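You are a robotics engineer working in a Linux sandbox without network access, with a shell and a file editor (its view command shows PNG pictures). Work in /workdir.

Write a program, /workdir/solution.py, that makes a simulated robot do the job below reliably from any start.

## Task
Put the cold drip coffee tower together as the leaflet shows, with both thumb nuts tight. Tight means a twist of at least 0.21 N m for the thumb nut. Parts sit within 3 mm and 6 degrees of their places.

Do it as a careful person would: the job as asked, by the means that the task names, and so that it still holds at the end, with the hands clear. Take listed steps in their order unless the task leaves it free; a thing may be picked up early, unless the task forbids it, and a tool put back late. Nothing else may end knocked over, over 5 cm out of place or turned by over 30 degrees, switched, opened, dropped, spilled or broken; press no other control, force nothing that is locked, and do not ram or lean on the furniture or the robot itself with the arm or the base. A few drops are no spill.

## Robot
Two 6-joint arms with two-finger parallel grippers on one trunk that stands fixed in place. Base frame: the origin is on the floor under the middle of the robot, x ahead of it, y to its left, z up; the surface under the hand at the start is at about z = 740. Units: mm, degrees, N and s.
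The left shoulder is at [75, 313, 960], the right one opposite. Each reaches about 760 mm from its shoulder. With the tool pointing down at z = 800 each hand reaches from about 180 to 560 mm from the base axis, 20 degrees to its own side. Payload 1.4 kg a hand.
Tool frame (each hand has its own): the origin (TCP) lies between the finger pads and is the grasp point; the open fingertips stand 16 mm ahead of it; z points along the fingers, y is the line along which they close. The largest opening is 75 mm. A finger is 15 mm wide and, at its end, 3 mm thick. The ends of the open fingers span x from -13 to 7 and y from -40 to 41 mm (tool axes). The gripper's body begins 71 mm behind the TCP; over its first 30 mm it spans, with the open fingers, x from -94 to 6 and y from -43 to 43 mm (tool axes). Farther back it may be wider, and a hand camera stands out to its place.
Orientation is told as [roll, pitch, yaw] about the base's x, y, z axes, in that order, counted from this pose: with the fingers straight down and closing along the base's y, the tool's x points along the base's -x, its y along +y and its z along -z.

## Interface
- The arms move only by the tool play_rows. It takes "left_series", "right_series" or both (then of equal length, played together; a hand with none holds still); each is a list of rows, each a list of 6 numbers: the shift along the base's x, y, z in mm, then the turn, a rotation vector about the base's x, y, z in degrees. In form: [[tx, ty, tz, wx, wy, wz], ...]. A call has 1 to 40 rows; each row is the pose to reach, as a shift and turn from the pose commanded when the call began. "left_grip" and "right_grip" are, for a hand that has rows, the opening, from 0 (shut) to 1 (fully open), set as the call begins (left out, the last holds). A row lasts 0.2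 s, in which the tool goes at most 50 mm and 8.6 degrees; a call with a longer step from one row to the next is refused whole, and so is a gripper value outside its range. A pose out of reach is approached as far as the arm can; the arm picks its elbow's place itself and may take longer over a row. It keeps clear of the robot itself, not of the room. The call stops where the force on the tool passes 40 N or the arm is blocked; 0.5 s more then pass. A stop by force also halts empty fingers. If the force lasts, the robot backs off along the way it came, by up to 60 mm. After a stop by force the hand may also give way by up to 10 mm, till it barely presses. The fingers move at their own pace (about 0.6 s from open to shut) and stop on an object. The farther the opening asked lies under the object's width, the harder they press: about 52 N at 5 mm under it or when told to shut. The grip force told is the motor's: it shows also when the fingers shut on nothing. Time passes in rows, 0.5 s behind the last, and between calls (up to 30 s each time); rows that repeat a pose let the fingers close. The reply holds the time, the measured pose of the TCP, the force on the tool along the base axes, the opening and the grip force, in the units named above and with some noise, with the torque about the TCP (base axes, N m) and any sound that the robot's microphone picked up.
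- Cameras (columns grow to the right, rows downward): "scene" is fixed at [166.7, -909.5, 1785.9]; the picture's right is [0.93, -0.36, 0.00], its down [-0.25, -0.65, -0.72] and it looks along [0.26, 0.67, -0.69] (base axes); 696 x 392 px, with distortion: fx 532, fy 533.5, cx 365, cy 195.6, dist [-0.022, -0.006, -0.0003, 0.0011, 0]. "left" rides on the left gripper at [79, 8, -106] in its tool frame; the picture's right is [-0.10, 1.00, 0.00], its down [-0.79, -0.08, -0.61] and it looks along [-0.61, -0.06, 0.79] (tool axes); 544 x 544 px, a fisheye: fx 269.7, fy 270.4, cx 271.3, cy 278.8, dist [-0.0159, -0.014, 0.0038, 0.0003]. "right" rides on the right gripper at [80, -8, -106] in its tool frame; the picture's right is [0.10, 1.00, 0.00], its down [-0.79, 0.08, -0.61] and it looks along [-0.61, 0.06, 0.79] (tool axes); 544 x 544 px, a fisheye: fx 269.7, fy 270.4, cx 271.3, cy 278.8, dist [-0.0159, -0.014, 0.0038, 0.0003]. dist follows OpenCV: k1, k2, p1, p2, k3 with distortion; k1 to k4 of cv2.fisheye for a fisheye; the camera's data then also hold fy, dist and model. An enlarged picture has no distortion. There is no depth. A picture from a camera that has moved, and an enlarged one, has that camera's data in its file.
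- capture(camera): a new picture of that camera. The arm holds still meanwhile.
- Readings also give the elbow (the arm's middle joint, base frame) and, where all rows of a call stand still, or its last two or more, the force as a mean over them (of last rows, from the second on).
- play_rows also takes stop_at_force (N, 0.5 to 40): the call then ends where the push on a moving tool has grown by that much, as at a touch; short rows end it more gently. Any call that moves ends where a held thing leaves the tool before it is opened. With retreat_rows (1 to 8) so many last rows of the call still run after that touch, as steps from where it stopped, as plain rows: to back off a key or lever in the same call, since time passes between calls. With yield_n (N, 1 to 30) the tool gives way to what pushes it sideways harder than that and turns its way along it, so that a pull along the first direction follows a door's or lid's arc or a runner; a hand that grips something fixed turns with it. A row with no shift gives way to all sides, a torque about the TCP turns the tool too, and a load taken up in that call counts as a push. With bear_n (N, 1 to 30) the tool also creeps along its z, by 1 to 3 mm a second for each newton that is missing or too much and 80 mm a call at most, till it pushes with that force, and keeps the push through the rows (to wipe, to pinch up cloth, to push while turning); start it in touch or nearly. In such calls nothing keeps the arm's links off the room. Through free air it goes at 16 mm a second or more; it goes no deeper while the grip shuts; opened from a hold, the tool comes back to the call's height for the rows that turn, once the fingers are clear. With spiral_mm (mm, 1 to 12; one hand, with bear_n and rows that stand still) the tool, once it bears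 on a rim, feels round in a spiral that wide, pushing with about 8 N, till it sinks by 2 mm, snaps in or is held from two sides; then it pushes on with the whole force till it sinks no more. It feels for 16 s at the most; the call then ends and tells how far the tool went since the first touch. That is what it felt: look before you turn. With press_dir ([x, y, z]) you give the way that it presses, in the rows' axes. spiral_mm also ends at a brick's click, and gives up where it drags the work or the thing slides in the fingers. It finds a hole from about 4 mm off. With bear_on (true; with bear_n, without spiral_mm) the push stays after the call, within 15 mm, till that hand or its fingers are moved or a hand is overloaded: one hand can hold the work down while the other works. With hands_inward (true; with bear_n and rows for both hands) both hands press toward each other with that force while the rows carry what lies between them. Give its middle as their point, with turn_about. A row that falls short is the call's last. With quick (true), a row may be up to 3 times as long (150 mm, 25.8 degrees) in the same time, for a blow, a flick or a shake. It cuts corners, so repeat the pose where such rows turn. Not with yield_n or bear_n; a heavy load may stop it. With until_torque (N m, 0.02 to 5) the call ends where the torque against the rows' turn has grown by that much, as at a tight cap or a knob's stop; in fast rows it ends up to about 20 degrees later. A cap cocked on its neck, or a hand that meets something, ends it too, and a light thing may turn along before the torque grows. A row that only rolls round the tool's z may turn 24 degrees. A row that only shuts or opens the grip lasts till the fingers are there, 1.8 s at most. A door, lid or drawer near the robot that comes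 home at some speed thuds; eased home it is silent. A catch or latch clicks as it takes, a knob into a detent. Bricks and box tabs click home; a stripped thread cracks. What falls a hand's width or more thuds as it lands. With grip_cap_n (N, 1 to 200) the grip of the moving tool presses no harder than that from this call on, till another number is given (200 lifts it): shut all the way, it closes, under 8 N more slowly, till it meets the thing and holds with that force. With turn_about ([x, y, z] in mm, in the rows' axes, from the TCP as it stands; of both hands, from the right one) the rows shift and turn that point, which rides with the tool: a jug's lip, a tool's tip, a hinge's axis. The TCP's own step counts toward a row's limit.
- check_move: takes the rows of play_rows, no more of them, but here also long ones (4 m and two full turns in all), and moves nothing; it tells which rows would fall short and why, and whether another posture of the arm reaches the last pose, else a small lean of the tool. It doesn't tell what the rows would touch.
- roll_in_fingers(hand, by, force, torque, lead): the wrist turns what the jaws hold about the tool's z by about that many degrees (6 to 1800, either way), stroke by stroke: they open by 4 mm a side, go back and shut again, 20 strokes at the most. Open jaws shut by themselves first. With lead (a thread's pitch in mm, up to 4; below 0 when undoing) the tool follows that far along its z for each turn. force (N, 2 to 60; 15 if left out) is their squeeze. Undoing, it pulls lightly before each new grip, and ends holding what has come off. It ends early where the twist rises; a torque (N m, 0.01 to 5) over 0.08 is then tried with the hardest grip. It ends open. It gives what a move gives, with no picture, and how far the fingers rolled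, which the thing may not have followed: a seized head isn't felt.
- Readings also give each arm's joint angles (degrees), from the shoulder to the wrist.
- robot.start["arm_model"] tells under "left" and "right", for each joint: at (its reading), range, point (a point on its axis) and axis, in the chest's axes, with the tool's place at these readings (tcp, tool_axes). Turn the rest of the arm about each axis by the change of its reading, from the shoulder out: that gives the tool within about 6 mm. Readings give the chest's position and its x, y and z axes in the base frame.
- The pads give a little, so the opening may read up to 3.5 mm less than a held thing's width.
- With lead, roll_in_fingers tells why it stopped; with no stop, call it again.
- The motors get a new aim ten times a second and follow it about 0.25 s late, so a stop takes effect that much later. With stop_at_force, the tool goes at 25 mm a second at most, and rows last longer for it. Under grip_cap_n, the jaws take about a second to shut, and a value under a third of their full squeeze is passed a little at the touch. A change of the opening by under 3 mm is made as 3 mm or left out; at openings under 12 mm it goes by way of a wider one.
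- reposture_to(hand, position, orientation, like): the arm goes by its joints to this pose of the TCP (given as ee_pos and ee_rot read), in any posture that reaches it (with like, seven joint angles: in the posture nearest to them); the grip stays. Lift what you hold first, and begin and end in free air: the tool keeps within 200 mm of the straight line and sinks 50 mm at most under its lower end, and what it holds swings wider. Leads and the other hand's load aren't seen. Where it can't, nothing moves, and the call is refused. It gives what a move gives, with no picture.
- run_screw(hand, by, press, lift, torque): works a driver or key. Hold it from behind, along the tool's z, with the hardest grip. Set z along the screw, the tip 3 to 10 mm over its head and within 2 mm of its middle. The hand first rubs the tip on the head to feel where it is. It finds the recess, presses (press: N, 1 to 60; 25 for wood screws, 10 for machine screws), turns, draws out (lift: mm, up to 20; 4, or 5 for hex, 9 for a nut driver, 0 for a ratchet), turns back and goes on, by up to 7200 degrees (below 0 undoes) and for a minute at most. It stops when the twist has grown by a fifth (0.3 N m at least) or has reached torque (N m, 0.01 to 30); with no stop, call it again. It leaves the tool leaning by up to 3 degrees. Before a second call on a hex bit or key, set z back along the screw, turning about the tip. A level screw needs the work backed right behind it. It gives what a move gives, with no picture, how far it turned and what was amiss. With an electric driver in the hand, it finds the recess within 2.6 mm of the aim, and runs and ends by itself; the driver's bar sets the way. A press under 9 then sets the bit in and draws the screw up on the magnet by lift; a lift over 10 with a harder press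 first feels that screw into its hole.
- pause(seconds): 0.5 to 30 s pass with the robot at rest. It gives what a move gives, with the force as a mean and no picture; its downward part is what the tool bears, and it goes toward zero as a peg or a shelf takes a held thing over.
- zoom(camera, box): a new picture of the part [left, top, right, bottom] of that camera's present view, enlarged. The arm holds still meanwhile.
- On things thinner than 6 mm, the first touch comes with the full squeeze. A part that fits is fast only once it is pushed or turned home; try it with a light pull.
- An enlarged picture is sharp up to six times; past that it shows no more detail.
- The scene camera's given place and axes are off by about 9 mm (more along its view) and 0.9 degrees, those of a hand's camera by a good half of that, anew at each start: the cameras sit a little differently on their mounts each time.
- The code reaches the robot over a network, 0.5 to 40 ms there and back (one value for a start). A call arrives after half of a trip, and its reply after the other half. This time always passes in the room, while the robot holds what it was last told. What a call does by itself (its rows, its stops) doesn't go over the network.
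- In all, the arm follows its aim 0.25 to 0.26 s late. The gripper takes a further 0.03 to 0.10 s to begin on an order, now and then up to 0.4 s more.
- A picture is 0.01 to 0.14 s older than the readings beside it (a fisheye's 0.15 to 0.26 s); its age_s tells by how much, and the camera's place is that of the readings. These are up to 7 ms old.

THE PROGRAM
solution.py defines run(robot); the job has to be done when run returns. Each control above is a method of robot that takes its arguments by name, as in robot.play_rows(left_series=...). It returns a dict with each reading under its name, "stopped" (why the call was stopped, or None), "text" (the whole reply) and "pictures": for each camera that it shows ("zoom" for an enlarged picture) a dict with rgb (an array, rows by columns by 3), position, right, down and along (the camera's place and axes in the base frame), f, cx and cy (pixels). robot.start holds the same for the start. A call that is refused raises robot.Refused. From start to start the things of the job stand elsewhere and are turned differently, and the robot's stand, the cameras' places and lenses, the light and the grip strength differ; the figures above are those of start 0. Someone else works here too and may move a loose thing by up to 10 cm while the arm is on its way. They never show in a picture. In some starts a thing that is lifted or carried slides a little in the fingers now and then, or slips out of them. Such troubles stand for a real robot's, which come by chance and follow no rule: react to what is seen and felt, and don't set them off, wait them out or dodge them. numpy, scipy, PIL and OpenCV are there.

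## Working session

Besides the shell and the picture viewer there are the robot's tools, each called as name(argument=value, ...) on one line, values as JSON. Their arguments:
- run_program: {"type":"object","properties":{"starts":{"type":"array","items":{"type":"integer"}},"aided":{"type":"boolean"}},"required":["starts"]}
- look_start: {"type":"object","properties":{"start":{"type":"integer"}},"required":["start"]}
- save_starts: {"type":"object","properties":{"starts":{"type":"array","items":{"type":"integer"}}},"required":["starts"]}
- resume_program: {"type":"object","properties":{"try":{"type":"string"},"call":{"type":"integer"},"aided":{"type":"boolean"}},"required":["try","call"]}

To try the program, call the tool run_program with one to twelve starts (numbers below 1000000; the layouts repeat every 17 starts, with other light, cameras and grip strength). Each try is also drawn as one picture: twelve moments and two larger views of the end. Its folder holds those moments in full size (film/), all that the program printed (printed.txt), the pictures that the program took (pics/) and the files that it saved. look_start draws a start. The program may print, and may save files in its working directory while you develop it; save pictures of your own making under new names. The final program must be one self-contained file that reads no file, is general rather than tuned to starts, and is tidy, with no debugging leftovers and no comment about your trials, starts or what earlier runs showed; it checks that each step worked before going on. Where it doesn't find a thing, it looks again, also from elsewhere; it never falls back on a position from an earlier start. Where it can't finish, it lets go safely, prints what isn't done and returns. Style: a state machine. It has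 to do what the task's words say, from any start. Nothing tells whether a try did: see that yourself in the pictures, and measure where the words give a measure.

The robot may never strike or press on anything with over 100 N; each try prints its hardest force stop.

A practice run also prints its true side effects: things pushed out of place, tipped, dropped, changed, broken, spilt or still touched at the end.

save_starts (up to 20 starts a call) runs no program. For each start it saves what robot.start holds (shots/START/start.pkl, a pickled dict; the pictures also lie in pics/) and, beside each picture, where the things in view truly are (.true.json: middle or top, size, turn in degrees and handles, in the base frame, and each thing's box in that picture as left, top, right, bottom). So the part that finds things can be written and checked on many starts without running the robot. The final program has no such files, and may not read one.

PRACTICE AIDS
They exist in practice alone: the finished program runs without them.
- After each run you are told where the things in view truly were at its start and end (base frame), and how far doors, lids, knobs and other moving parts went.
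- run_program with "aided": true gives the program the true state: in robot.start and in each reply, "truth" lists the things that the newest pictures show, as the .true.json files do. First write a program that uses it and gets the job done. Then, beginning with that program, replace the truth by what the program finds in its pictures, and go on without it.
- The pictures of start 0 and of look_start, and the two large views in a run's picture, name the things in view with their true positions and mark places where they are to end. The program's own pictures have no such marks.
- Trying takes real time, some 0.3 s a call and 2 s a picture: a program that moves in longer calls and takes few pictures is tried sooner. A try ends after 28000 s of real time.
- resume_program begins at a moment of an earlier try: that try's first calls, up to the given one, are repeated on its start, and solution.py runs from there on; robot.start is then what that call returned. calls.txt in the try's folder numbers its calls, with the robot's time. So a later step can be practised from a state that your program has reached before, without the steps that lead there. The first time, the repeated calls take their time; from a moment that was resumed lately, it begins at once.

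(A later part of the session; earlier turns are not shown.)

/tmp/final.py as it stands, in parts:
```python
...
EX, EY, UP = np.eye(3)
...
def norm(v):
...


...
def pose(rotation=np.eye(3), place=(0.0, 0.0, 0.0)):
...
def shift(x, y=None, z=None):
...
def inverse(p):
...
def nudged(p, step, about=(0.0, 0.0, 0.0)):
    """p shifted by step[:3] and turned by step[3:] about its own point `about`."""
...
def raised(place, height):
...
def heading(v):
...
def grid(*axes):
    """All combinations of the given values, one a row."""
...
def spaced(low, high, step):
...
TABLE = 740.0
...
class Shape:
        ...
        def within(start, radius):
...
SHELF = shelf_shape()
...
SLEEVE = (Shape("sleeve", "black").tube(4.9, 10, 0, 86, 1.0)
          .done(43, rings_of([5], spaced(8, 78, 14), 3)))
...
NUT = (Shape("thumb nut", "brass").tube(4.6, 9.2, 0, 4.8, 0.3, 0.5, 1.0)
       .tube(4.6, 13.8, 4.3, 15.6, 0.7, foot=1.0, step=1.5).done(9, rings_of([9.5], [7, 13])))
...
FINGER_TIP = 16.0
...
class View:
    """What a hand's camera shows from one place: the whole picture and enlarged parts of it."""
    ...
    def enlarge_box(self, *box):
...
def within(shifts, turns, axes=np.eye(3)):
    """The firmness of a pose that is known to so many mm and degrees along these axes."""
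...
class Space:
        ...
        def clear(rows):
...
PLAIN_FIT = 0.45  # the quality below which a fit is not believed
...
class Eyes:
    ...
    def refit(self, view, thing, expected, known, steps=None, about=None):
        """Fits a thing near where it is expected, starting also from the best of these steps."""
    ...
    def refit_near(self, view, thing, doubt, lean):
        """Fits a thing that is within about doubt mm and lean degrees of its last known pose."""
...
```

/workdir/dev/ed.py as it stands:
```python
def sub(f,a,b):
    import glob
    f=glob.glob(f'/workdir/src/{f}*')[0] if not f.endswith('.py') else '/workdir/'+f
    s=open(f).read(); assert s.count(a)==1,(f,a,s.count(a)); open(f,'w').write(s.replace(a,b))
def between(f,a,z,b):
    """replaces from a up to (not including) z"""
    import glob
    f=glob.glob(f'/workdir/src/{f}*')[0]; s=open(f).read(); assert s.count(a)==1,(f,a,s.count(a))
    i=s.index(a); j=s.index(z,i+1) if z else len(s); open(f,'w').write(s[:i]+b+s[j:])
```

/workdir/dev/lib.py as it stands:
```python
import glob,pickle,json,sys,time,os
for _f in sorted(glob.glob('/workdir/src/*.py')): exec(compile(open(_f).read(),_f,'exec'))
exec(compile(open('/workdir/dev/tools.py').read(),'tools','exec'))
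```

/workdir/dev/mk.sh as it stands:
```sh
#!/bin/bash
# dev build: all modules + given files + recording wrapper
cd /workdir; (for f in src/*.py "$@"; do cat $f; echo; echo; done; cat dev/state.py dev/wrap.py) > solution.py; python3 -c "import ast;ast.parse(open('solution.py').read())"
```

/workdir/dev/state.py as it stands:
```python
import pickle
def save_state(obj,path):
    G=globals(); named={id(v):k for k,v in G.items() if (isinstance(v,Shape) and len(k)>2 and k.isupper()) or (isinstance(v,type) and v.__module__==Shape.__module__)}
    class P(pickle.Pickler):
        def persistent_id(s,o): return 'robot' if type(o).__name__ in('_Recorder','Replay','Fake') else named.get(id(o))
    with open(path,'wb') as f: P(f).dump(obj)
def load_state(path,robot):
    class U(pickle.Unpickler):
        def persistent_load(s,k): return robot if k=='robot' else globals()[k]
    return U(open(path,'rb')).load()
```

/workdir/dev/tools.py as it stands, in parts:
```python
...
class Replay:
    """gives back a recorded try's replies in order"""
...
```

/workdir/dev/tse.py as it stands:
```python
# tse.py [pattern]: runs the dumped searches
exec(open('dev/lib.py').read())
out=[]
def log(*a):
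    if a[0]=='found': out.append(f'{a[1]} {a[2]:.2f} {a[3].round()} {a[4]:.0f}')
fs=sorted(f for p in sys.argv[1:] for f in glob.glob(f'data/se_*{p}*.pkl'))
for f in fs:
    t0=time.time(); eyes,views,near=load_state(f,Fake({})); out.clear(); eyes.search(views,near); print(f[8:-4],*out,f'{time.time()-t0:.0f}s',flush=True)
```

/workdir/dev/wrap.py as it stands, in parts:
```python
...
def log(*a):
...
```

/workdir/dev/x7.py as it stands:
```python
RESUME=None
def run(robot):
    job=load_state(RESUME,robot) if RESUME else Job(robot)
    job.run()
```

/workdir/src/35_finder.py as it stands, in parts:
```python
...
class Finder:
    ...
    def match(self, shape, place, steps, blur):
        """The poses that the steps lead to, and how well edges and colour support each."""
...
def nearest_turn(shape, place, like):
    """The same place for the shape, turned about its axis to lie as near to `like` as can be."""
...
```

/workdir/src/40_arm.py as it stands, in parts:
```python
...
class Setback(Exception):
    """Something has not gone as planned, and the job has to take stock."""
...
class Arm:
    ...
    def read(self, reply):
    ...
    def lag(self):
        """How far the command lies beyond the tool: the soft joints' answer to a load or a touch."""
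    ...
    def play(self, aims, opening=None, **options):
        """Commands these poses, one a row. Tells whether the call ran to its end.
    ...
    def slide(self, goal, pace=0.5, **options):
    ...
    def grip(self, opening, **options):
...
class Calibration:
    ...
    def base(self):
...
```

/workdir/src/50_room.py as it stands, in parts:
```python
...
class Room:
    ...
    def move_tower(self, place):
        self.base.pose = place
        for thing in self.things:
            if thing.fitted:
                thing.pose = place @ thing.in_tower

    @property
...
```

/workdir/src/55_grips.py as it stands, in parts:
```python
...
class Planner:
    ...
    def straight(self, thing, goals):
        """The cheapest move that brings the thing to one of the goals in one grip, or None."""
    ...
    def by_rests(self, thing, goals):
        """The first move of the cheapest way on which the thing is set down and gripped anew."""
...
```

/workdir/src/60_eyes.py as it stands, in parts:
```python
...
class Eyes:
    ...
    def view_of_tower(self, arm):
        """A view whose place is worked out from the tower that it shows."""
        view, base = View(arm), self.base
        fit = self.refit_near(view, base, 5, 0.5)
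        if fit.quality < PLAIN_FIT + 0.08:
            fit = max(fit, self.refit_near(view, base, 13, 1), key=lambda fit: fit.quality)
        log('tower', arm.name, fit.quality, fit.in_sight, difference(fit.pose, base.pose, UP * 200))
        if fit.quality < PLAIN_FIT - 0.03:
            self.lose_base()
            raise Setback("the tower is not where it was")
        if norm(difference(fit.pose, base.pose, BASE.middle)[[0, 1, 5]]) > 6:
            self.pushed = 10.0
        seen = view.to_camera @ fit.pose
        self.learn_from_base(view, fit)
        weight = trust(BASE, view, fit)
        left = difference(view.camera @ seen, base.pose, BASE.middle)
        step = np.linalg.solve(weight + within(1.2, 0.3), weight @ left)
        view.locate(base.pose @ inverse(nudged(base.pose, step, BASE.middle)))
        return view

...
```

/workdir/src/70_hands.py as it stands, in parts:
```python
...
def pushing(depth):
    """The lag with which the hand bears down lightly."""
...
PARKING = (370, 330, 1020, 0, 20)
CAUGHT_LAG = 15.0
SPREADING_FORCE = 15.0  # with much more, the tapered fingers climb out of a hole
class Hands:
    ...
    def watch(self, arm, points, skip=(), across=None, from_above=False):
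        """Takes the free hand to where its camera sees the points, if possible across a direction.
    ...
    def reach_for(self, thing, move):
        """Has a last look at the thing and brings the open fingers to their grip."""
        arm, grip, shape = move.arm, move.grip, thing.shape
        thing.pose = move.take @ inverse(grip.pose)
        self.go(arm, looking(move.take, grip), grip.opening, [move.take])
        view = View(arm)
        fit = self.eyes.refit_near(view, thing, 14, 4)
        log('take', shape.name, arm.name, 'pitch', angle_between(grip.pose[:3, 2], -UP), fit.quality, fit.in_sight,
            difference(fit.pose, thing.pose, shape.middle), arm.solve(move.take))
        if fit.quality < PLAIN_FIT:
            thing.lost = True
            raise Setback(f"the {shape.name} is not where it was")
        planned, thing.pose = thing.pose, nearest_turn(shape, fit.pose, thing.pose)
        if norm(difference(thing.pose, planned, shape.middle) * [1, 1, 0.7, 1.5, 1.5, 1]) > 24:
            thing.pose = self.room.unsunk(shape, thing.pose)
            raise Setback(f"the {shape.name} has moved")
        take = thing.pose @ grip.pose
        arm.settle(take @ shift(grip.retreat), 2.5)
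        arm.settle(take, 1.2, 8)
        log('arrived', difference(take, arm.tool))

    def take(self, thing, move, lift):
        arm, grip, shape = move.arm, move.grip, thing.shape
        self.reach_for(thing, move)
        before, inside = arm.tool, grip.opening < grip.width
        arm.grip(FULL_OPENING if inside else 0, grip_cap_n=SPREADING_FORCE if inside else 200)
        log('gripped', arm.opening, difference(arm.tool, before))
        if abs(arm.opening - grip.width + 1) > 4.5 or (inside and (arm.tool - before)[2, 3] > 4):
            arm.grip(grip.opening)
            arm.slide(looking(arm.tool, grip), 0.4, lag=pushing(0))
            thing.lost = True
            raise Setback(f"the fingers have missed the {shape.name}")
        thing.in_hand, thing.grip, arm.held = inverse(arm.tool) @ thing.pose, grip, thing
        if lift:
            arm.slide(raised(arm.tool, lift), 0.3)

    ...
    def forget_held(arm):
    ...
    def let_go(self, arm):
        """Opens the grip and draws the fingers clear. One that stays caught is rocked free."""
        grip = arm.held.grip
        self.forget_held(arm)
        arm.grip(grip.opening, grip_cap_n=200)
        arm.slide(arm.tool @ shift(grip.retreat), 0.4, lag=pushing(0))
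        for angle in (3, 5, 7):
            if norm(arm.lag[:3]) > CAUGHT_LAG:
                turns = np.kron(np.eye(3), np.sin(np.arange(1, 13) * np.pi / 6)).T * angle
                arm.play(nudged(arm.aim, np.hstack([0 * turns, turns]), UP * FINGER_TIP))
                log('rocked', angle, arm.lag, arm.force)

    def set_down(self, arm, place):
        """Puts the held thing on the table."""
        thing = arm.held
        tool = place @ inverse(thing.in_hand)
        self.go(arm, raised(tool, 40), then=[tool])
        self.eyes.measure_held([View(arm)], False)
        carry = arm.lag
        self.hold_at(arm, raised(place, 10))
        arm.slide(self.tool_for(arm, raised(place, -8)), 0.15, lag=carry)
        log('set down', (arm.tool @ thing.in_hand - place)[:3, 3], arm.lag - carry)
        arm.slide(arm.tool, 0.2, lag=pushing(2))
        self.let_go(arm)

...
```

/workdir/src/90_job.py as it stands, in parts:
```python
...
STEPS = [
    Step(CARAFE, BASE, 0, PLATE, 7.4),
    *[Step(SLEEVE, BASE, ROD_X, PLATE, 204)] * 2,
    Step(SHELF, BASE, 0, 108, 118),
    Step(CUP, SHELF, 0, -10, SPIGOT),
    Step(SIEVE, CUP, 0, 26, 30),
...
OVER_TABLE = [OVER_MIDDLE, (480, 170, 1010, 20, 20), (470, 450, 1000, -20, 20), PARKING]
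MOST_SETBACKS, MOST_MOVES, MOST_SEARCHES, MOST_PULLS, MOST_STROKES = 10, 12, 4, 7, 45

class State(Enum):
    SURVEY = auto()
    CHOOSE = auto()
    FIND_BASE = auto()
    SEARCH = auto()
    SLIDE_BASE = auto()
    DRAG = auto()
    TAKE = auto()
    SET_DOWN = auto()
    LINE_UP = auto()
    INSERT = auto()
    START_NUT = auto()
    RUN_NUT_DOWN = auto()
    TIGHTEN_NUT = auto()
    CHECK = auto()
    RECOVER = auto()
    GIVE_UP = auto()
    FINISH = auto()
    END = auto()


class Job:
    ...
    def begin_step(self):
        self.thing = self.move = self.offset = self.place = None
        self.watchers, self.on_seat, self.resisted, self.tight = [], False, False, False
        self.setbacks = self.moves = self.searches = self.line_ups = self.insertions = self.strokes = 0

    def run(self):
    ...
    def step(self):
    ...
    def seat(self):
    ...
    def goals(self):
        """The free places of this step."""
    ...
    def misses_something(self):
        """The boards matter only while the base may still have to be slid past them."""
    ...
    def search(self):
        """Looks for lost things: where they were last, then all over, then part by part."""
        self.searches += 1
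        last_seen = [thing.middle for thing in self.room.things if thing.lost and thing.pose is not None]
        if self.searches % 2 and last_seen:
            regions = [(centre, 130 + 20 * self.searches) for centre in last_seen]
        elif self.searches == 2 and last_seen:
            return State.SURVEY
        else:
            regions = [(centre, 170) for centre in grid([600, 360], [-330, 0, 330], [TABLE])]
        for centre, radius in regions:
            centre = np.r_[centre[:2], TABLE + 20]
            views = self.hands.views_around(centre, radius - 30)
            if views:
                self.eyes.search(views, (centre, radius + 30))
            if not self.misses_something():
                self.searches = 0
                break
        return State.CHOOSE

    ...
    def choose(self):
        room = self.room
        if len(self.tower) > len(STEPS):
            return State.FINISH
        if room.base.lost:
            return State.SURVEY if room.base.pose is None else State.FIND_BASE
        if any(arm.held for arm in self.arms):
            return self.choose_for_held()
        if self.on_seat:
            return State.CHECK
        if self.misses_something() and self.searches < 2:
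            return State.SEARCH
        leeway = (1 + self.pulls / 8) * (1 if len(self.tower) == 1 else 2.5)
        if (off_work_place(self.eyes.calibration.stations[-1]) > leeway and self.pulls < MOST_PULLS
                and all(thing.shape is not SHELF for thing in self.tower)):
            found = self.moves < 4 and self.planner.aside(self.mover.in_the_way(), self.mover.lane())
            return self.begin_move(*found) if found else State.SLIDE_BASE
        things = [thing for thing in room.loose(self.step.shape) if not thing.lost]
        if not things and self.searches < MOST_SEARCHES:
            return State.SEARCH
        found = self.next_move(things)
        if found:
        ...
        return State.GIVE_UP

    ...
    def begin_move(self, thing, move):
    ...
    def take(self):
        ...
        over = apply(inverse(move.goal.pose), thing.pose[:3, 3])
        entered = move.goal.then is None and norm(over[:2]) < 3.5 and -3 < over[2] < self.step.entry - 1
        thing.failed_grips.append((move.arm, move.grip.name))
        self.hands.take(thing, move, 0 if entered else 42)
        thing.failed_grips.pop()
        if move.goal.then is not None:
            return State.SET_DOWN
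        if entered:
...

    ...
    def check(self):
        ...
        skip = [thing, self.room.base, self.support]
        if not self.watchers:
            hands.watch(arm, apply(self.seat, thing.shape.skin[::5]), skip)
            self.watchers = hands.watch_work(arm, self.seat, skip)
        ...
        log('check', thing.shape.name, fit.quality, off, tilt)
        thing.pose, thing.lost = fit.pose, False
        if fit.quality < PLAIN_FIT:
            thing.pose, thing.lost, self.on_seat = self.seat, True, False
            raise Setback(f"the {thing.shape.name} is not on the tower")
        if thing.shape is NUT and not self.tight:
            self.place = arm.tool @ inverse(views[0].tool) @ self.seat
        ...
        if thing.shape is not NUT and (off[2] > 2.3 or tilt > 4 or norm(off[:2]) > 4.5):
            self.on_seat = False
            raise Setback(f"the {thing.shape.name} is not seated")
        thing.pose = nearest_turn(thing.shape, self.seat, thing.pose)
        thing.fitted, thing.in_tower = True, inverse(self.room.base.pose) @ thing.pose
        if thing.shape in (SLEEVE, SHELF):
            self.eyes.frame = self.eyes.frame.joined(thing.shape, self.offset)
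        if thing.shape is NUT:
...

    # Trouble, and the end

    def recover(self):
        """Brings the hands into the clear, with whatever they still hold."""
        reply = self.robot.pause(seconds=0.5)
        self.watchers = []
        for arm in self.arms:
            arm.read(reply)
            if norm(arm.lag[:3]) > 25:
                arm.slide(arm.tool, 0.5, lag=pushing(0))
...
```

resume_program(try="040_start50", call=680)

```text
start 50: the program ran to its end; ended at 685 s after 20 calls; force stops 0; side effects: none; picture: runs/041_start50/film.png
truly, at the start (base frame, mm): dripper base middle [430.0, 44.0, 853.0], turned -83.0 degrees; pillar sleeve middle [420.0, 350.0, 791.0], turned -90.0 degrees; pillar sleeve middle [420.0, -270.0, 791.0], turned -90.0 degrees; dripper shelf middle [626.0, 173.0, 754.0], turned -84.0 degrees; pillar sleeve middle [420.0, 280.0, 791.0], turned -90.0 degrees; pillar sleeve middle [420.0, -200.0, 791.0], turned -90.0 degrees; dripper shelf middle [496.0, 402.0, 753.0], turned -89.0 degrees; small carafe middle [490.0, -122.0, 781.0], turned 144.0 degrees; filter cup middle [696.0, -263.0, 767.0], turned -97.0 degrees; coffee sieve middle [440.0, -324.0, 769.0], turned 86.0 degrees; dripper tank middle [599.0, -165.0, 789.0], turned 21.0 degrees; knobbed lid middle [552.0, -265.0, 763.0], turned 4.0 degrees; thumb nut middle [449.0, 237.0, 756.0], turned -53.0 degrees; thumb nut middle [484.0, -196.0, 756.0], turned -105.0 degrees; dripper frame board middle [520.0, 280.0, 753.0], turned -90.0 degrees; dripper cup board middle [520.0, -200.0, 753.0], turned -90.0 degrees
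truly, at the end (base frame, mm): dripper base middle [324.0, 21.0, 853.0], turned -78.0 degrees; pillar sleeve middle [420.0, 350.0, 791.0], turned -90.0 degrees; pillar sleeve middle [419.0, -268.0, 791.0], turned -90.0 degrees; dripper shelf middle [626.0, 173.0, 754.0], turned -84.0 degrees; pillar sleeve middle [310.0, 92.0, 805.0], turned 178.0 degrees; pillar sleeve middle [338.0, -49.0, 805.0], turned 16.0 degrees; dripper shelf middle [324.0, 21.0, 863.0], turned -78.0 degrees; small carafe middle [325.0, 22.0, 795.0], turned -17.0 degrees; filter cup middle [696.0, -263.0, 767.0], turned -97.0 degrees; coffee sieve middle [440.0, -323.0, 769.0], turned 86.0 degrees; dripper tank middle [599.0, -164.0, 789.0], turned 21.0 degrees; knobbed lid middle [552.0, -264.0, 763.0], turned 4.0 degrees; thumb nut middle [449.0, 237.0, 756.0], turned -53.0 degrees; dripper cup board middle [520.0, -199.0, 753.0], turned -91.0 degrees; dripper frame board middle [520.0, 280.0, 753.0], turned -90.0 degrees
was [ 2.7 -0.3 16.5 -0.8 -1.1  0.6]
is [ 2.6 -0.3 16.3 -0.7 -1.   0.6] [ 1.1 -1.4 -6.5]
rocked 3 [ 3.2 -4.6 15.6 -1.3 -1.2  0.8] [ 2.2 -0.8 -3. ]
rocked 5 [ 2.8 -4.9 14.5 -1.4 -1.3  0.4] [ 0.5  0.  -3.8]
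rocked 7 [ 0.9 -0.5  4.  -0.  -0.7  0. ] [ 0.   0.  -0.6]
<run_path>.Setback: the shelf is not seated
```

```bash
cd /workdir && export OMP_NUM_THREADS=1 OPENBLAS_NUM_THREADS=1; cat runs/041_start50/log.txt; ls runs/041_start50/pics; python3 dev/pic.py 041_start50 2 600 699 700
```

```text
[691 684s] tower right 0.47 0.37 [15.2 15.2 -3.1 -0.3  0.9 -1.5]
[691 684s] base right 0.47 0.37 [334.7  25.9  92.3] [ 3.3  1.8 -3.  -0.2  0.9  0.4]
[698 684s] tower left 0.52 0.48 [-9.7 -3.1  2.  -0.4 -0.7  2.8]
[698 684s] base left 0.52 0.48 [327.1  21.7  95. ] [-2.3  1.3  1.7 -0.3 -0.6  0.1]
[700 684s] over [0.82, 0.57] [0.82, 0.64] [-9.3 -0.2  7.8  3.9  1.3] [-4.3  2.4  7.7  3.5  0.3]
[700 684s] check shelf 0.82 [0.7 9.2 8.2] 3.93
[700 684s] Traceback (most recent call last):
  File "solution.py", line 2985, in run
    try: _run(_Recorder(robot))
         ~~~~^^^^^^^^^^^^^^^^^^
  File "solution.py", line 2942, in run
    job.check()
    ~~~~~~~~~^^
  File "solution.py", line 2872, in check
    raise Setback(f"the {thing.shape.name} is not seated")
<run_path>.Setback: the shelf is not seated

728_right.json
728_right.png
729_zoom.json
729_zoom.png
730_zoom.json
730_zoom.png
731_zoom.json
731_zoom.png
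732_zoom.json
732_zoom.png
733_zoom.json
733_zoom.png
734_zoom.json
734_zoom.png
735_left.json
735_left.png
736_zoom.json
736_zoom.png
737_zoom.json
737_zoom.png
738_zoom.json
738_zoom.png
739_zoom.json
739_zoom.png
740_zoom.json
740_zoom.png
741_zoom.json
741_zoom.png
742_zoom.json
742_zoom.png
743_zoom.json
743_zoom.png
```

View /workdir/dev/m.png

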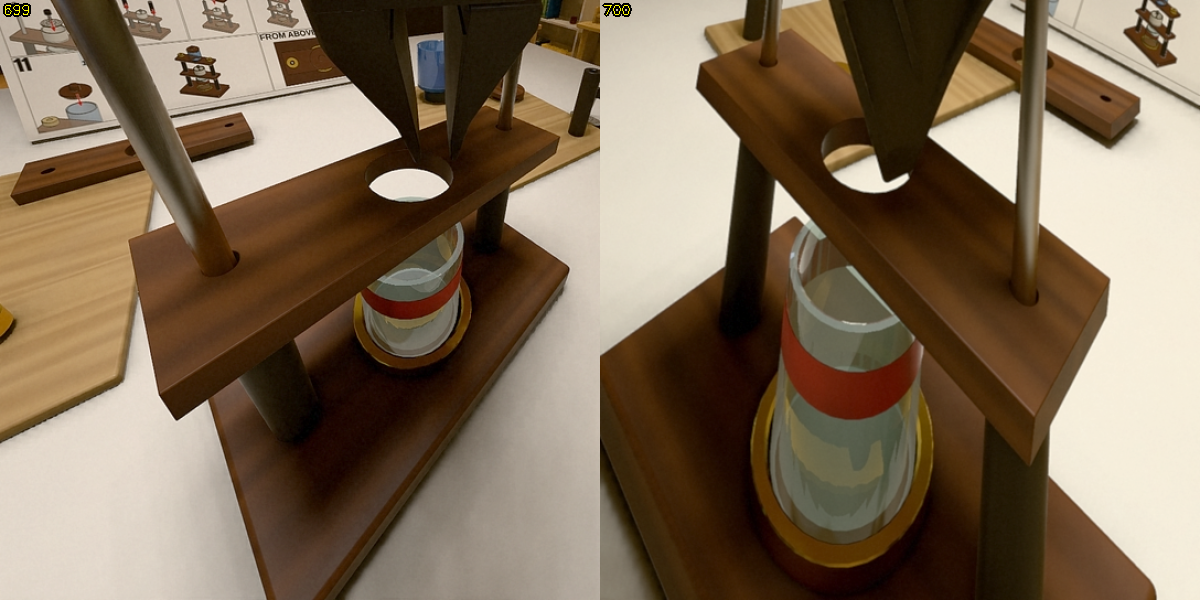

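```bash
cd /workdir && cat > dev/x9.py <<'E'
RESUME='/workdir/runs/040_start50/state_680.pkl'
def run(robot):
    job=load_state(RESUME,robot); arm=job.arms[0]; arm.read(robot.pause(seconds=0.5))
    def tell(w):
        T=robot.capture(camera='right')['truth']; T=T['things'] if isinstance(T,dict) else T
        print(w,arm.lag,arm.force,[(t['centre'],t['yaw']) for t in T if t['name']=='dripper shelf' and t['centre'][2]>800])
    tell('is')
    arm.grip(1); tell('shut')
    for angle in (3, 5, 5, 7):
        turns = np.kron(np.eye(3), np.sin(np.arange(1, 13) * np.pi / 6)).T * angle
        for part in np.split(turns,3):
            arm.play(nudged(arm.aim, np.hstack([0 * part, part]), UP * FINGER_TIP)); tell(angle)
        if norm(arm.lag[:3])<9: break
    arm.slide(raised(arm.tool,15),0.3); tell('up')
E
bash dev/mk.sh dev/x9.py
```

```text
(no output)
```

resume_program(try="040_start50", call=680, aided=true)

```text
start 50: the program ran to its end; ended at 690 s after 24 calls; force stops 0; side effects: none; picture: runs/042_start50/film.png
truly, at the start (base frame, mm): dripper base middle [430.0, 44.0, 853.0], turned -83.0 degrees; pillar sleeve middle [420.0, 350.0, 791.0], turned -90.0 degrees; pillar sleeve middle [420.0, -270.0, 791.0], turned -90.0 degrees; dripper shelf middle [626.0, 173.0, 754.0], turned -84.0 degrees; pillar sleeve middle [420.0, 280.0, 791.0], turned -90.0 degrees; pillar sleeve middle [420.0, -200.0, 791.0], turned -90.0 degrees; dripper shelf middle [496.0, 402.0, 753.0], turned -89.0 degrees; small carafe middle [490.0, -122.0, 781.0], turned 144.0 degrees; filter cup middle [696.0, -263.0, 767.0], turned -97.0 degrees; coffee sieve middle [440.0, -324.0, 769.0], turned 86.0 degrees; dripper tank middle [599.0, -165.0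, 789.0], turned 21.0 degrees; knobbed lid middle [552.0, -265.0, 763.0], turned 4.0 degrees; thumb nut middle [449.0, 237.0, 756.0], turned -53.0 degrees; thumb nut middle [484.0, -196.0, 756.0], turned -105.0 degrees; dripper frame board middle [520.0, 280.0, 753.0], turned -90.0 degrees; dripper cup board middle [520.0, -200.0, 753.0], turned -90.0 degrees
truly, at the end (base frame, mm): dripper base middle [327.0, 20.0, 853.0], turned -79.0 degrees; pillar sleeve middle [420.0, 350.0, 791.0], turned -90.0 degrees; pillar sleeve middle [419.0, -268.0, 791.0], turned -90.0 degrees; dripper shelf middle [626.0, 173.0, 754.0], turned -84.0 degrees; pillar sleeve middle [315.0, 91.0, 805.0], turned 177.0 degrees; pillar sleeve middle [341.0, -50.0, 805.0], turned 15.0 degrees; dripper shelf middle [327.0, 20.0, 865.0], turned -80.0 degrees; small carafe middle [328.0, 21.0, 795.0], turned -19.0 degrees; filter cup middle [696.0, -263.0, 767.0], turned -97.0 degrees; coffee sieve middle [440.0, -323.0, 769.0], turned 86.0 degrees; dripper tank middle [599.0, -164.0, 789.0], turned 21.0 degrees; knobbed lid middle [552.0, -264.0, 763.0], turned 4.0 degrees; thumb nut middle [449.0, 237.0, 756.0], turned -53.0 degrees; dripper cup board middle [520.0, -199.0, 753.0], turned -91.0 degrees; dripper frame board middle [520.0, 280.0, 753.0], turned -90.0 degrees
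is [ 2.6 -0.3 16.3 -0.7 -1.   0.6] [ 1.1 -1.4 -6.5] [([324.0, 15.0, 860.0], -83.0)]
shut [ 3.2  1.8 15.1 -0.5 -1.   0.5] [ 1.2 -1.6  0.2] [([326.0, 19.0, 861.0], -81.0)]
3 [ 2.5  0.3 14.1  0.1 -1.2  0.2] [-0.2 -0.2 -1.2] [([327.0, 21.0, 862.0], -80.0)]
3 [ 2.9  0.9 14.3 -0.3 -0.9  0.3] [-0.6 -1.1 -0.6] [([327.0, 20.0, 862.0], -80.0)]
3 [ 2.5  1.6 14.2  0.1 -1.5  0.7] [ 2.  -1.9  0. ] [([327.0, 19.0, 862.0], -80.0)]
5 [ 2.5  1.4 13.3  0.5 -1.4  0.3] [ 0.2  0.5 -7.1] [([327.0, 20.0, 862.0], -80.0)]
5 [ 2.5  1.1 13.1 -0.1 -1.1  0.2] [-3.4  2.2 -6.6] [([326.0, 20.0, 863.0], -80.0)]
5 [ 2.4  0.8 12.4 -0.2 -1.3  0.2] [ 0.1 -0.1 -4.6] [([327.0, 20.0, 863.0], -79.0)]
5 [ 2.4  0.5 11.9  0.3 -1.2  0.3] [-0.7  0.7 -5.3] [([327.0, 20.0, 864.0], -79.0)]
5 [ 1.8  0.5  9.  -0.  -0.5  0.1] [-3.5  2.7 -1.2] [([327.0, 20.0, 865.0], -80.0)]
5 [-0.   0.7  2.5  0.2 -0.4 -0. ] [ 0.9 -0.2  0.2] [([327.0, 20.0, 865.0], -80.0)]
up [ 0.8 -0.4  6.2  0.  -0.6  0. ] [ 0.4  0.3 -1.9] [([327.0, 20.0, 865.0], -80.0)]
```

```bash
cd /workdir && python3 - <<'E'
import re,glob,numpy as np
for f in sorted(glob.glob('runs/039_*/log.txt')+glob.glob('runs/040_*/log.txt')+glob.glob('runs/037_*/log.txt')):
    R=[]
    for l in open(f):
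        m=re.match(r'\[(\d+) .*\] tower (\w+) ([\d.]+) ([\d.]+) \[(.*)\]',l)
        if m: d=np.array(m[5].split(),float); R.append((float(m[3]),float(m[4]),np.hypot(*d[:2]),abs(d[5]),int(m[1])))
    R=np.array(R); print(f[5:-8],len(R),'q',np.percentile(R[:,0],[0,10,50]).round(2),'move',np.percentile(R[:,2],[50,90,100]).round(1),'yaw',R[:,3].max(),'worst',[tuple(r.round(2).tolist()) for r in R[R[:,2]>8]][:3])
E
sed -n '/^class Calibration/,$p' src/40_arm*
```

```text
037_start0 125 q [0.57 0.6  0.67] move [0.9 2.2 4.9] yaw 1.8 worst []
037_start10 79 q [0.64 0.65 0.72] move [0.8 2.5 3.8] yaw 1.1 worst []
037_start13 131 q [0.65 0.67 0.72] move [0.8 1.9 3.5] yaw 0.6 worst []
037_start2 35 q [0.6  0.66 0.71] move [ 1.5  3.4 21.6] yaw 2.0 worst [(0.6, 0.13, 21.56, 2.0, 386.0), (0.68, 0.85, 13.37, 1.0, 401.0)]
037_start4 143 q [0.65 0.67 0.72] move [0.8 2.1 4.7] yaw 0.7 worst []
037_start5 137 q [0.61 0.64 0.69] move [0.8 2.5 7.8] yaw 0.8 worst []
037_start8 154 q [0.44 0.62 0.66] move [1.1 2.7 5.6] yaw 1.1 worst []
039_start36 124 q [0.59 0.65 0.7 ] move [1.  2.1 5.1] yaw 1.1 worst []
039_start41 128 q [0.38 0.6  0.69] move [ 0.9  2.1 20.8] yaw 4.0 worst [(0.51, 0.52, 20.83, 3.6, 369.0), (0.53, 0.29, 9.19, 4.0, 374.0)]
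039_start42 37 q [0.62 0.64 0.73] move [1.3 3.  4. ] yaw 0.6 worst []
039_start43 133 q [0.52 0.63 0.69] move [0.8 1.8 3.4] yaw 1.0 worst []
039_start44 171 q [0.45 0.65 0.7 ] move [0.8 2.5 9.1] yaw 6.6 worst [(0.58, 0.52, 9.06, 6.6, 538.0)]
039_start46 145 q [0.6  0.63 0.7 ] move [1.  2.4 4.7] yaw 0.8 worst []
040_start35 135 q [0.54 0.64 0.69] move [ 0.9  2.1 11.4] yaw 0.6 worst [(0.62, 0.59, 11.41, 0.5, 234.0), (0.64, 0.49, 8.14, 0.5, 246.0)]
040_start45 130 q [0.62 0.65 0.7 ] move [1.  2.1 6.2] yaw 0.8 worst []
040_start48 122 q [0.6  0.66 0.71] move [1.2 2.2 4.1] yaw 2.7 worst []
040_start49 143 q [0.59 0.62 0.66] move [0.9 2.  4.6] yaw 0.6 worst []
040_start50 39 q [0.31 0.65 0.69] move [1.1 3.3 6.2] yaw 2.5 worst []
040_start59 154 q [0.57 0.61 0.68] move [1.  2.7 9. ] yaw 0.9 worst [(0.7, 0.59, 8.99, 0.5, 413.0), (0.74, 0.62, 8.7, 0.5, 417.0), (0.7, 0.54, 8.15, 0.4, 431.0)]
class Calibration:
    """Learns the arms' errors from sightings of the tower's base and of the own fingers."""

    def __init__(self, arms):
        self.arms, self.sightings, self.stations, self.ties = arms, [], [], []

    def new_station(self, base, tie):
        """The base may have come to stand somewhere else, about tie mm from its last station."""
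        station = np.r_[base[:2, 3], heading(base[:3, 0])]
        if self.stations:
            station[2] = self.stations[-1][2] + wrapped(station[2] - self.stations[-1][2])
        self.stations.append(station)
        self.ties.append(tie * np.array([1, 1, 0.6]))

    def base(self):
        return self.on_table(self.stations[-1])

    @staticmethod
    def on_table(station):
        return pose(hinge(station[..., 2], 2), station * [1, 1, 0] + UP * TABLE)

    def add(self, view, shape, fit):
        floor = ([0.4, 0.4, 0.6], 0.15) if shape is BASE else ([0.15, 0.15, 0.7], [3, 3, 1])
        axes = np.kron(np.eye(2), view.camera[:3, :3])
        noise = axes.T @ scatter(fit, within(*floor, view.camera[:3, :3])) @ axes
        self.sightings.append((view.arm, view.joints, view.slack, shape.middle,
                               len(self.stations) - 1 if shape is BASE else None,
                               view.to_camera @ fit.pose, np.linalg.inv(np.linalg.cholesky(noise))))
        self.solve()
        view.locate()

    def solve(self):
        size, count = len(ERROR_SPREAD), len(self.stations)
        state = np.concatenate([arm.errors for arm in self.arms] + self.stations)
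        usual = np.concatenate([USUAL_ERRORS] * 2 + self.stations[:1] + [np.zeros(3)] * (count - 1))
        spread = np.concatenate([ERROR_SPREAD] * 2 + self.ties)
        changes = np.eye(len(state))
        changes[2 * size:, 2 * size:] -= np.eye(3 * count, k=-3)
        for round_ in range(5 if len(self.sightings) < 10 else 3):
            miss = (changes @ state - usual) / spread
            weight = np.where(np.arange(len(state)) < 2 * size, 1, 1 / (1 + miss ** 2 / 4))
            effect = changes.T / spread
            firmness, pull = weight * effect @ effect.T, -(weight * effect) @ miss
            for arm, joints, slack, middle, station, seen, whiten in self.sightings:
                own = np.r_[self.arms.index(arm) * size + np.arange(size),
                            [] if station is None else 2 * size + 3 * station + np.arange(3)].astype(int)
                trials = state[own] + 0.01 * np.eye(len(own) + 1, len(own), -1)
                expected = inverse(arm.true_mount(trials))
                if station is not None:
                    expected = (expected @ inverse(arm.true_pose(joints, slack, trials))
                                @ self.on_table(trials[:, size:]))
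                miss = difference(expected, seen, middle) @ whiten.T
                effect = (miss[1:] - miss[0]) / 0.01
                weight = 1 / (1 + miss[0] @ miss[0] / 25) if round_ else 1.0
                firmness[np.ix_(own, own)] += weight * effect @ effect.T
                pull[own] -= weight * effect @ miss[0]
            state = state + np.linalg.solve(firmness, pull)
        for i, arm in enumerate(self.arms):
            arm.errors = state[i * size:][:size]
        self.stations = list(state[2 * size:].reshape(-1, 3))
```

```bash
cd /workdir && export OMP_NUM_THREADS=1 OPENBLAS_NUM_THREADS=1; cat > /tmp/c.py <<'E'
exec(open('dev/lib.py').read())
rp=Replay('041_start50'); job=load_state('runs/040_start50/state_680.pkl',rp); eyes=job.eyes; base=eyes.base
caps=[i for i,c in enumerate(rp.calls) if c[0]=='capture']
job.arms[0].read(rp.calls[caps[0]-1][2])
for i in caps:
    arm=job.arms[rp.calls[i][1]['camera']=='right']; rp.i=i; v=View(arm)
    while rp.i<len(rp.calls) and rp.calls[rp.i][0]=='zoom' and rp.calls[rp.i][1]['camera']==arm.name: v.enlarge_box(0,0,1,1)
    v.enlarge_box=lambda *a:None
    t0=time.time()
    steps = grid(*[spaced(-24,24,2.5)]*2, [-3,0,3], [0], [0], spaced(-12, 12, 1.5))
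    for f in (eyes.refit_near(v,base,5,.5),eyes.refit_near(v,base,13,1),eyes.refit(v, base, base.pose, within([20, 20, 5], [0.7, 0.7, 8]), steps)):
        print(arm.name,round(f.quality,2),f.pose[:3,3],heading(f.pose[:3,0]),time.time()-t0)
E
python3 /tmp/c.py
```

```text
right 0.38 [321.66  19.72 740.38] 96.96290205501077 0.8415641784667969
right 0.46 [334.44  26.74 736.88] 92.70047770435664 0.8417606353759766
right 0.69 [319.88  21.56 740.42] 101.30507336618061 0.8418254852294922
left 0.35 [322.52  14.04 740.  ] 94.59463916296178 0.82240891456604
left 0.65 [319.47  21.   740.33] 101.09406837121617 0.8225703239440918
left 0.69 [318.4   20.97 740.21] 101.49866927611943 0.8226165771484375
```

```bash
cd /workdir && export OMP_NUM_THREADS=1 OPENBLAS_NUM_THREADS=1; python3 - <<'E'
exec(open('/workdir/dev/ed.py').read())
sub('60',"""        if fit.quality < PLAIN_FIT + 0.08:
            fit = max(fit, self.refit_near(view, base, 13, 1), key=lambda fit: fit.quality)
""","""        if fit.quality < PLAIN_FIT + 0.12:
            slides = grid(*[spaced(-24, 24, 2.5)] * 2, [-3, 0, 3], [0], [0], spaced(-12, 12, 1.5))
            slid = self.refit(view, base, base.pose, within([20, 20, 5], [0.7, 0.7, 8]), slides)
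            fit = max(fit, slid, self.refit_near(view, base, 13, 1), key=lambda fit: fit.quality)
""")
sub('60',"if fit.quality < PLAIN_FIT - 0.03:","if fit.quality < PLAIN_FIT:")
between('70',"        for angle in (3, 5, 7):\n","    def set_down","""        if grip.opening < grip.width and norm(arm.lag[:3]) > CAUGHT_LAG:
            arm.grip(1)
            for axis in [EX, EY, UP] * 5:
                turns = np.outer(5 * np.sin(np.arange(1, 13) * np.pi / 6), axis)
                arm.play(nudged(arm.aim, np.hstack([0 * turns, turns]), UP * FINGER_TIP))
                log('rocked', arm.lag, arm.force)
                if norm(arm.lag[:3]) < CAUGHT_LAG - 3:
                    break
        log('let go', arm.lag)

""")
sub('70',"CAUGHT_LAG = 15.0","CAUGHT_LAG = 11.0")
sub('70',"""        thing.in_hand, thing.grip, arm.held = inverse(arm.tool) @ thing.pose, grip, thing
""","""        thing.in_hand, thing.in_tower = inverse(arm.tool) @ thing.pose, None
        thing.grip, arm.held = grip, thing
""")
sub('50',"""            if thing.fitted:
                thing.pose = place @ thing.in_tower
""","""            if thing.in_tower is not None:
                thing.pose = place @ thing.in_tower

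    def put_on_tower(self, thing, place):
        thing.pose, thing.in_tower, thing.lost = place, inverse(self.base.pose) @ place, False
""")
sub('90',"""        if not self.watchers:
            hands.watch(arm""","""        self.room.put_on_tower(thing, thing.pose)
        if not self.watchers:
            hands.watch(arm""")
between('90',"        thing.pose, thing.lost = fit.pose, False\n","        if thing.shape is NUT and not self.tight","""        self.vain_looks = self.vain_looks + 1 if fit.quality < PLAIN_FIT else 0
        if self.vain_looks == 2:
            thing.lost, thing.in_tower, self.on_seat, self.vain_looks = True, None, False, 0
        if fit.quality < PLAIN_FIT:
            raise Setback(f"the {thing.shape.name} is not to be seen on the tower")
        self.room.put_on_tower(thing, fit.pose)
""")
between('90',"""            self.on_seat = False
            raise Setback(f"the {thing.shape.name} is not seated")""","        if thing.shape in (SLEEVE, SHELF):\n            self.eyes.frame","""            return State.RESEAT
        self.room.put_on_tower(thing, nearest_turn(thing.shape, self.seat, thing.pose))
        thing.fitted = True
""")
sub('90',"""    # Trouble, and the end
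""",'''    # Trouble, and the end

    def reseat(self):
        """Plans a new grip on a thing that is on the tower but not on its seat."""
        move = self.planner.straight(self.thing, self.goals()) or self.planner.by_rests(self.thing, self.goals())
        if not move:
            raise Setback(f"the {self.thing.shape.name} is not seated")
        return self.begin_move(self.thing, move)
''')
sub('90',"""    RECOVER = auto()""","""    RESEAT = auto()
    RECOVER = auto()""")
sub('90',"""        thing.failed_grips.pop()
""","""        thing.failed_grips.pop()
        self.on_seat = False
""")
sub('90',"""        self.setbacks = self.moves = self.searches = self.line_ups = self.insertions = self.strokes = 0
""","""        self.setbacks = self.moves = self.searches = self.line_ups = self.insertions = 0
        self.strokes = self.vain_looks = 0
""")
sub('90',"""                thing.lost = True
                arm.grip(thing.grip.opening, grip_cap_n=200)""","""                thing.lost = True
                self.on_seat |= (self.move.goal.then is None and self.offset is not None
                                 and norm((thing.pose - self.seat)[:2, 3]) < 25)
                arm.grip(thing.grip.opening, grip_cap_n=200)""")
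sub('90',"if self.misses_something() and self.searches < 2:","if self.misses_something() and self.searches < MOST_SEARCHES:")
sub('90',"""        if not things and self.searches < MOST_SEARCHES:
            return State.SEARCH
""","")
between('90',"        if self.searches % 2 and last_seen:","        for centre, radius in regions:","""        if self.searches in (1, 4) and last_seen:
            regions = [(centre, 135 + 15 * self.searches) for centre in last_seen]
        elif self.searches == 2 and last_seen:
            return State.SURVEY
        else:
            regions = [(centre, 170) for centre in grid([600, 340], [-330, 0, 330], [TABLE])]
            regions.sort(key=lambda region: sum(norm(region[0] - centre) for centre in last_seen))
""")
sub('90',"MOST_STROKES = 10, 12, 4, 7, 45","MOST_STROKES = 12, 12, 5, 7, 45")
E
sed -n '95,400p' src/55_grips*
```

```text
def on_table(shape, spot, axes):
    """The pose of a shape, turned to these axes, that touches the table with its middle over the spot."""
    return pose(axes, spot - axes @ shape.middle * [1, 1, 0] - UP * (shape.skin @ axes[2]).min())


def lying(shape, spot, course, tilt):
    return on_table(shape, spot, hinge(course, 2) @ hinge(tilt, 1))


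def strain(joints):
    """Grows as the joints come near the ends of their ranges."""
    room = np.minimum(joints - JOINT_LOW, JOINT_HIGH - joints)
    crooked = ((joints[..., 4] / 70) ** 2 + (joints[..., 5] / 130) ** 2
               + (np.maximum(85 - joints[..., 2], 0) / 30) ** 2)
    return np.where(room.min(-1) > 1, (6 / (room.clip(0) + 3)).sum(-1) + crooked, np.inf)


class Planner:
    SETTING_DOWN = 12.0

    def __init__(self, room):
        self.room = room

    def way_to(self, arm, thing, grip, goal, space):
        """The cheapest pose of the hand for a grip on the thing at a goal, and its cost."""
        tools = goal.pose @ turns_of(thing.shape) @ grip.pose
        lowest = apply(tools, np.vstack(hand_pieces(round(grip.opening))))[..., 2].min(1)
        tools = tools[(lowest > TABLE - 0.6) & (np.abs(tools[:, 2, 1]) < 0.75) & (tools[:, 2, 2] < 0.1)]
        tools = tools[joint_room(arm.solve(tools)) > 1] if len(tools) else tools
        if len(tools) == 0:
            return np.inf, None
        ways = np.stack([tools, tools @ shift(grip.retreat * 0.7), looking(tools, grip)]
                        + [raised(tools, goal.lift * share) for share in (0.33, 0.66, 1)], 1)
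        joints = arm.solve(ways)
        costs, best = strain(joints).max(1) + 30 * tools[:, 2, 1] ** 4, (np.inf, None)
        for i in np.argsort(costs):
            if costs[i] + 1 >= best[0]:
                break
            gap = min(3 * self.room.tip_height(tools[i], grip) + 4, 12)
            for opening, rows in ((grip.opening, joints[i, :3]), (grip.width, joints[i, 3:])):
                gap = min(gap, space(arm, opening).gaps(rows).min()) if gap > 2 else gap
            if gap > 2 and costs[i] + 12 / gap < best[0]:
                best = costs[i] + 12 / gap, tools[i]
        return best

    def holds(self, thing, goal, gone=()):
        """For each arm and grip that can have the thing at the goal, its cost and the hand's pose."""
        @lru_cache(maxsize=None)
        def space(arm, opening):
            return Space(self.room, arm, opening, [thing, *gone], alone=True)

        found = {}
        for arm in goal.arms or self.room.arms:
            across = max(0, -arm.side * goal.pose[1, 3]) / 100
            for grip in goal.grips or GRIPS[thing.shape]:
                cost, tool = self.way_to(arm, thing, grip, goal, space)
                if tool is not None:
                    cost += grip.cost / 2 + across + 2 * thing.failed_grips.count((arm, grip.name))
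                    found[arm, grip.name] = cost, tool, grip
        return found

    @staticmethod
    def best_move(takes, ends):
        """The cheapest move with one of these holds to one of the ends: goals with their holds."""
        moves = [Move(cost + holds[key][0] + goal.cost + norm((take - holds[key][1])[:3, 3]) / 400,
                      key[0], grip, take, holds[key][1], goal)
                 for key, (cost, take, grip) in takes.items() for goal, holds in ends if key in holds]
        return min(moves, key=first, default=None)

    def free_spots(self, thing, keep_free=()):
        """Points on the bare table, around the tower and clear of the points in keep_free."""
        points = grid(MAP_X, MAP_Y, [TABLE])
        free = self.room.free_table([thing], keep_free) - thing.shape.radius
        for x, y in ((340, 270), (340, -270), (450, 0), (400, 400), (400, -400)):
            away = norm(points - [x, y, TABLE]) + 1.5 * (75 - free).clip(0)
            i = np.where((free > 22) & (points[:, 0] > 290), away, np.inf).argmin()
            if free[i] > 22:
                yield points[i]

    def rests(self, thing, keep_free=()):
        """Goals at which the thing may wait on the table."""
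        shape = thing.shape
        return [Goal(lying(shape, spot, course, tilt), cost=cost + self.SETTING_DOWN,
                     then=lying(shape, spot, course, then))
                for spot in self.free_spots(thing, keep_free) for tilt, cost, then in RESTS[shape]
                for course in range(0, 360 if tilt else 1 if shape.round else 180, 30)]

    def straight(self, thing, goals):
        """The cheapest move that brings the thing to one of the goals in one grip, or None."""
        return self.best_move(self.holds(thing, Goal(thing.pose)),
                              [(goal, self.holds(thing, goal)) for goal in goals])

    def straight_or_drag(self, thing, goals):
        """As straight(), but a shelf that is hard to grip is first pulled nearer."""
        move = self.straight(thing, goals)
        if thing.shape is SHELF and (not move or move.grip.cost > 3 or len(thing.failed_grips) > 2):
            return self.drag(thing) or move
        return move

    def by_rests(self, thing, goals):
        """The first move of the cheapest way on which the thing is set down and gripped anew."""
        ends = [(goal, self.holds(thing, goal)) for goal in goals]
        takes, rests = self.holds(thing, Goal(thing.pose)), []
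        for goal in self.rests(thing) if takes else []:
            holds = self.holds(thing, goal)
            same = np.allclose(goal.pose, goal.then)
            rests.append((goal, holds, holds if same else self.holds(thing, Goal(goal.then))))
        onward = []
        for _ in range(3):
            moves = [self.best_move(leaving, ends + onward) for _, _, leaving in rests]
            onward = [(goal._replace(cost=goal.cost + move.cost), holds)
                      for (goal, holds, _), move in zip(rests, moves) if move]
        return self.best_move(takes, onward)

    def aside(self, things, keep_free):
        """The first of the things that can be moved clear of these points, and its move."""
        for thing in things:
            move = self.straight(thing, self.rests(thing, [keep_free]))
            if move:
                return thing, move
        return None

    def make_room(self, thing):
        """Something that is in the hand's way to the thing, and the move that takes it aside."""
        near = [other for other in self.room.lying_about()
                if other is not thing and norm(other.middle - thing.middle) < 260]
        for gone in [*combinations(near, 1), *combinations(near, 2)]:
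            for _, tool, grip in sorted(self.holds(thing, Goal(thing.pose), gone).values(), key=first)[:1]:
                found = self.aside(gone, apply(tool, hand_corners(grip.opening, None)))
                if found:
                    return found
        return None

    def drag(self, thing):
        """The cheapest move that pulls a shelf toward an arm, as far as the way is free, or None."""
        room, moves = self.room, []
        arm = min(room.arms, key=lambda arm: norm(arm.stand - thing.middle))
        outward = unit((thing.middle - arm.stand) * [1, 1, 0])
        passed = thing.middle - outward * np.arange(20, 100, 5)[:, None]
        others = np.vstack([apply(other.pose, other.shape.skin) for other in room.standing([thing])])
        free = ((norm((passed[:, None] - others)[..., :2]).min(1) > 40)
                & (room.floor(passed, 10) < thing.middle[2] - 1))
        if not free[0]:
            return None
        goal = Goal(shift(passed[np.cumprod(free).sum() - 1] - thing.middle) @ thing.pose)
        space = Space(room, arm, HOOK_OPENING, [thing], alone=True)
        for pitch, roll in grid(range(34, 67, 3), [-88, 88, -75, 75]):
            grip = hook(heading(outward @ thing.pose[:3, :3]), pitch, roll)
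            take, put = thing.pose @ grip.pose, goal.pose @ grip.pose
            joints = arm.solve(np.array([looking(take, grip), take @ shift(grip.retreat), take, put]))
            if joint_room(joints).min() > 1 and space.gaps(joints).min() > 4:
                cost = strain(joints).max() + grip.cost + self.SETTING_DOWN
                moves.append(Move(cost, arm, grip, take, put, goal))
        return min(moves, key=first, default=None)

    def carry_on(self, arm, goals):
        """The cheapest move that brings what the hand holds, as it holds it, to one of the goals."""
        thing = arm.held
        grip = thing.grip._replace(pose=inverse(thing.in_hand))
        goals = [goal._replace(arms=[arm], grips=[grip]) for goal in goals
                 if arm in (goal.arms or [arm])]
        return self.best_move({(arm, grip.name): (0, arm.tool, grip)},
                              [(goal, self.holds(thing, goal)) for goal in goals])

    def put_away(self, arm):
        """A move that sets down what the hand holds: at a rest, or else just as it hangs there."""
        thing, shape = arm.held, arm.held.shape
        moves, space = [], Space(self.room, arm, thing.grip.opening, [thing], alone=True)
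        for spot in self.free_spots(thing):
            for pitch in range(0, 61, 10):
                axes = facing(heading(spot - arm.stand), pitch) @ thing.in_hand[:3, :3]
                goal = Goal(on_table(shape, spot, axes), then=shift(spot))
                tool = goal.pose @ inverse(thing.in_hand)
                joints = arm.solve(np.array([tool, raised(tool, goal.lift)]))
                if joint_room(joints).min() > 1 and space.gaps(joints).min() > 2:
                    cost = strain(joints).max() + apply(goal.pose, shape.middle)[2] - TABLE
                    moves.append(Move(cost, arm, thing.grip._replace(pose=inverse(thing.in_hand)),
                                      arm.tool, tool, goal))
        return self.carry_on(arm, self.rests(thing)) or min(moves, key=first, default=None)
```

```bash
cd /workdir && export OMP_NUM_THREADS=1 OPENBLAS_NUM_THREADS=1; python3 - <<'E'
exec(open('/workdir/dev/ed.py').read())
between('70','''        """Opens the grip and draws the fingers clear. One''',"    def set_down",'''        grip = arm.held.grip
        self.forget_held(arm)
        arm.grip(grip.opening, grip_cap_n=200)
        arm.slide(arm.tool @ shift(grip.retreat), 0.4, lag=pushing(0))
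        log('let go', arm.lag)
        if grip.opening < grip.width and norm(arm.lag[:3]) > CAUGHT_LAG:
            self.rock_free(arm)

    @staticmethod
    def rock_free(arm):
        """Frees a fingertip that has bitten into the wall of a hole."""
        arm.grip(1)
        for axis in [EX, EY, UP] * 5:
            turns = np.outer(5 * np.sin(np.arange(1, 13) * np.pi / 6), axis)
            arm.play(nudged(arm.aim, np.hstack([0 * turns, turns]), UP * FINGER_TIP))
            log('rocked', arm.lag, arm.force)
            if norm(arm.lag[:3]) < CAUGHT_LAG - 3:
                break

''')
sub('90',"""        entered = move.goal.then is None and norm(over[:2]) < 3.5 and -3 < over[2] < self.step.entry - 1
""","""        entered = (move.goal.then is None and -3 < over[2] < self.step.entry - 1
                   and norm(over[:2]) < (9 if thing.shape in (SLEEVE, SHELF) else 3.5))
""")
E
cat > dev/x9.py <<'E'
RESUME='/workdir/runs/040_start50/state_680.pkl'
def run(robot):
    job=load_state(RESUME,robot); job.vain_looks=0; arm=job.arms[0]; arm.read(robot.pause(seconds=0.5))
    job.hands.rock_free(arm)
    del STEPS[4:]
    job.run()
E
bash dev/mk.sh dev/x9.py
```

```text
(no output)
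```

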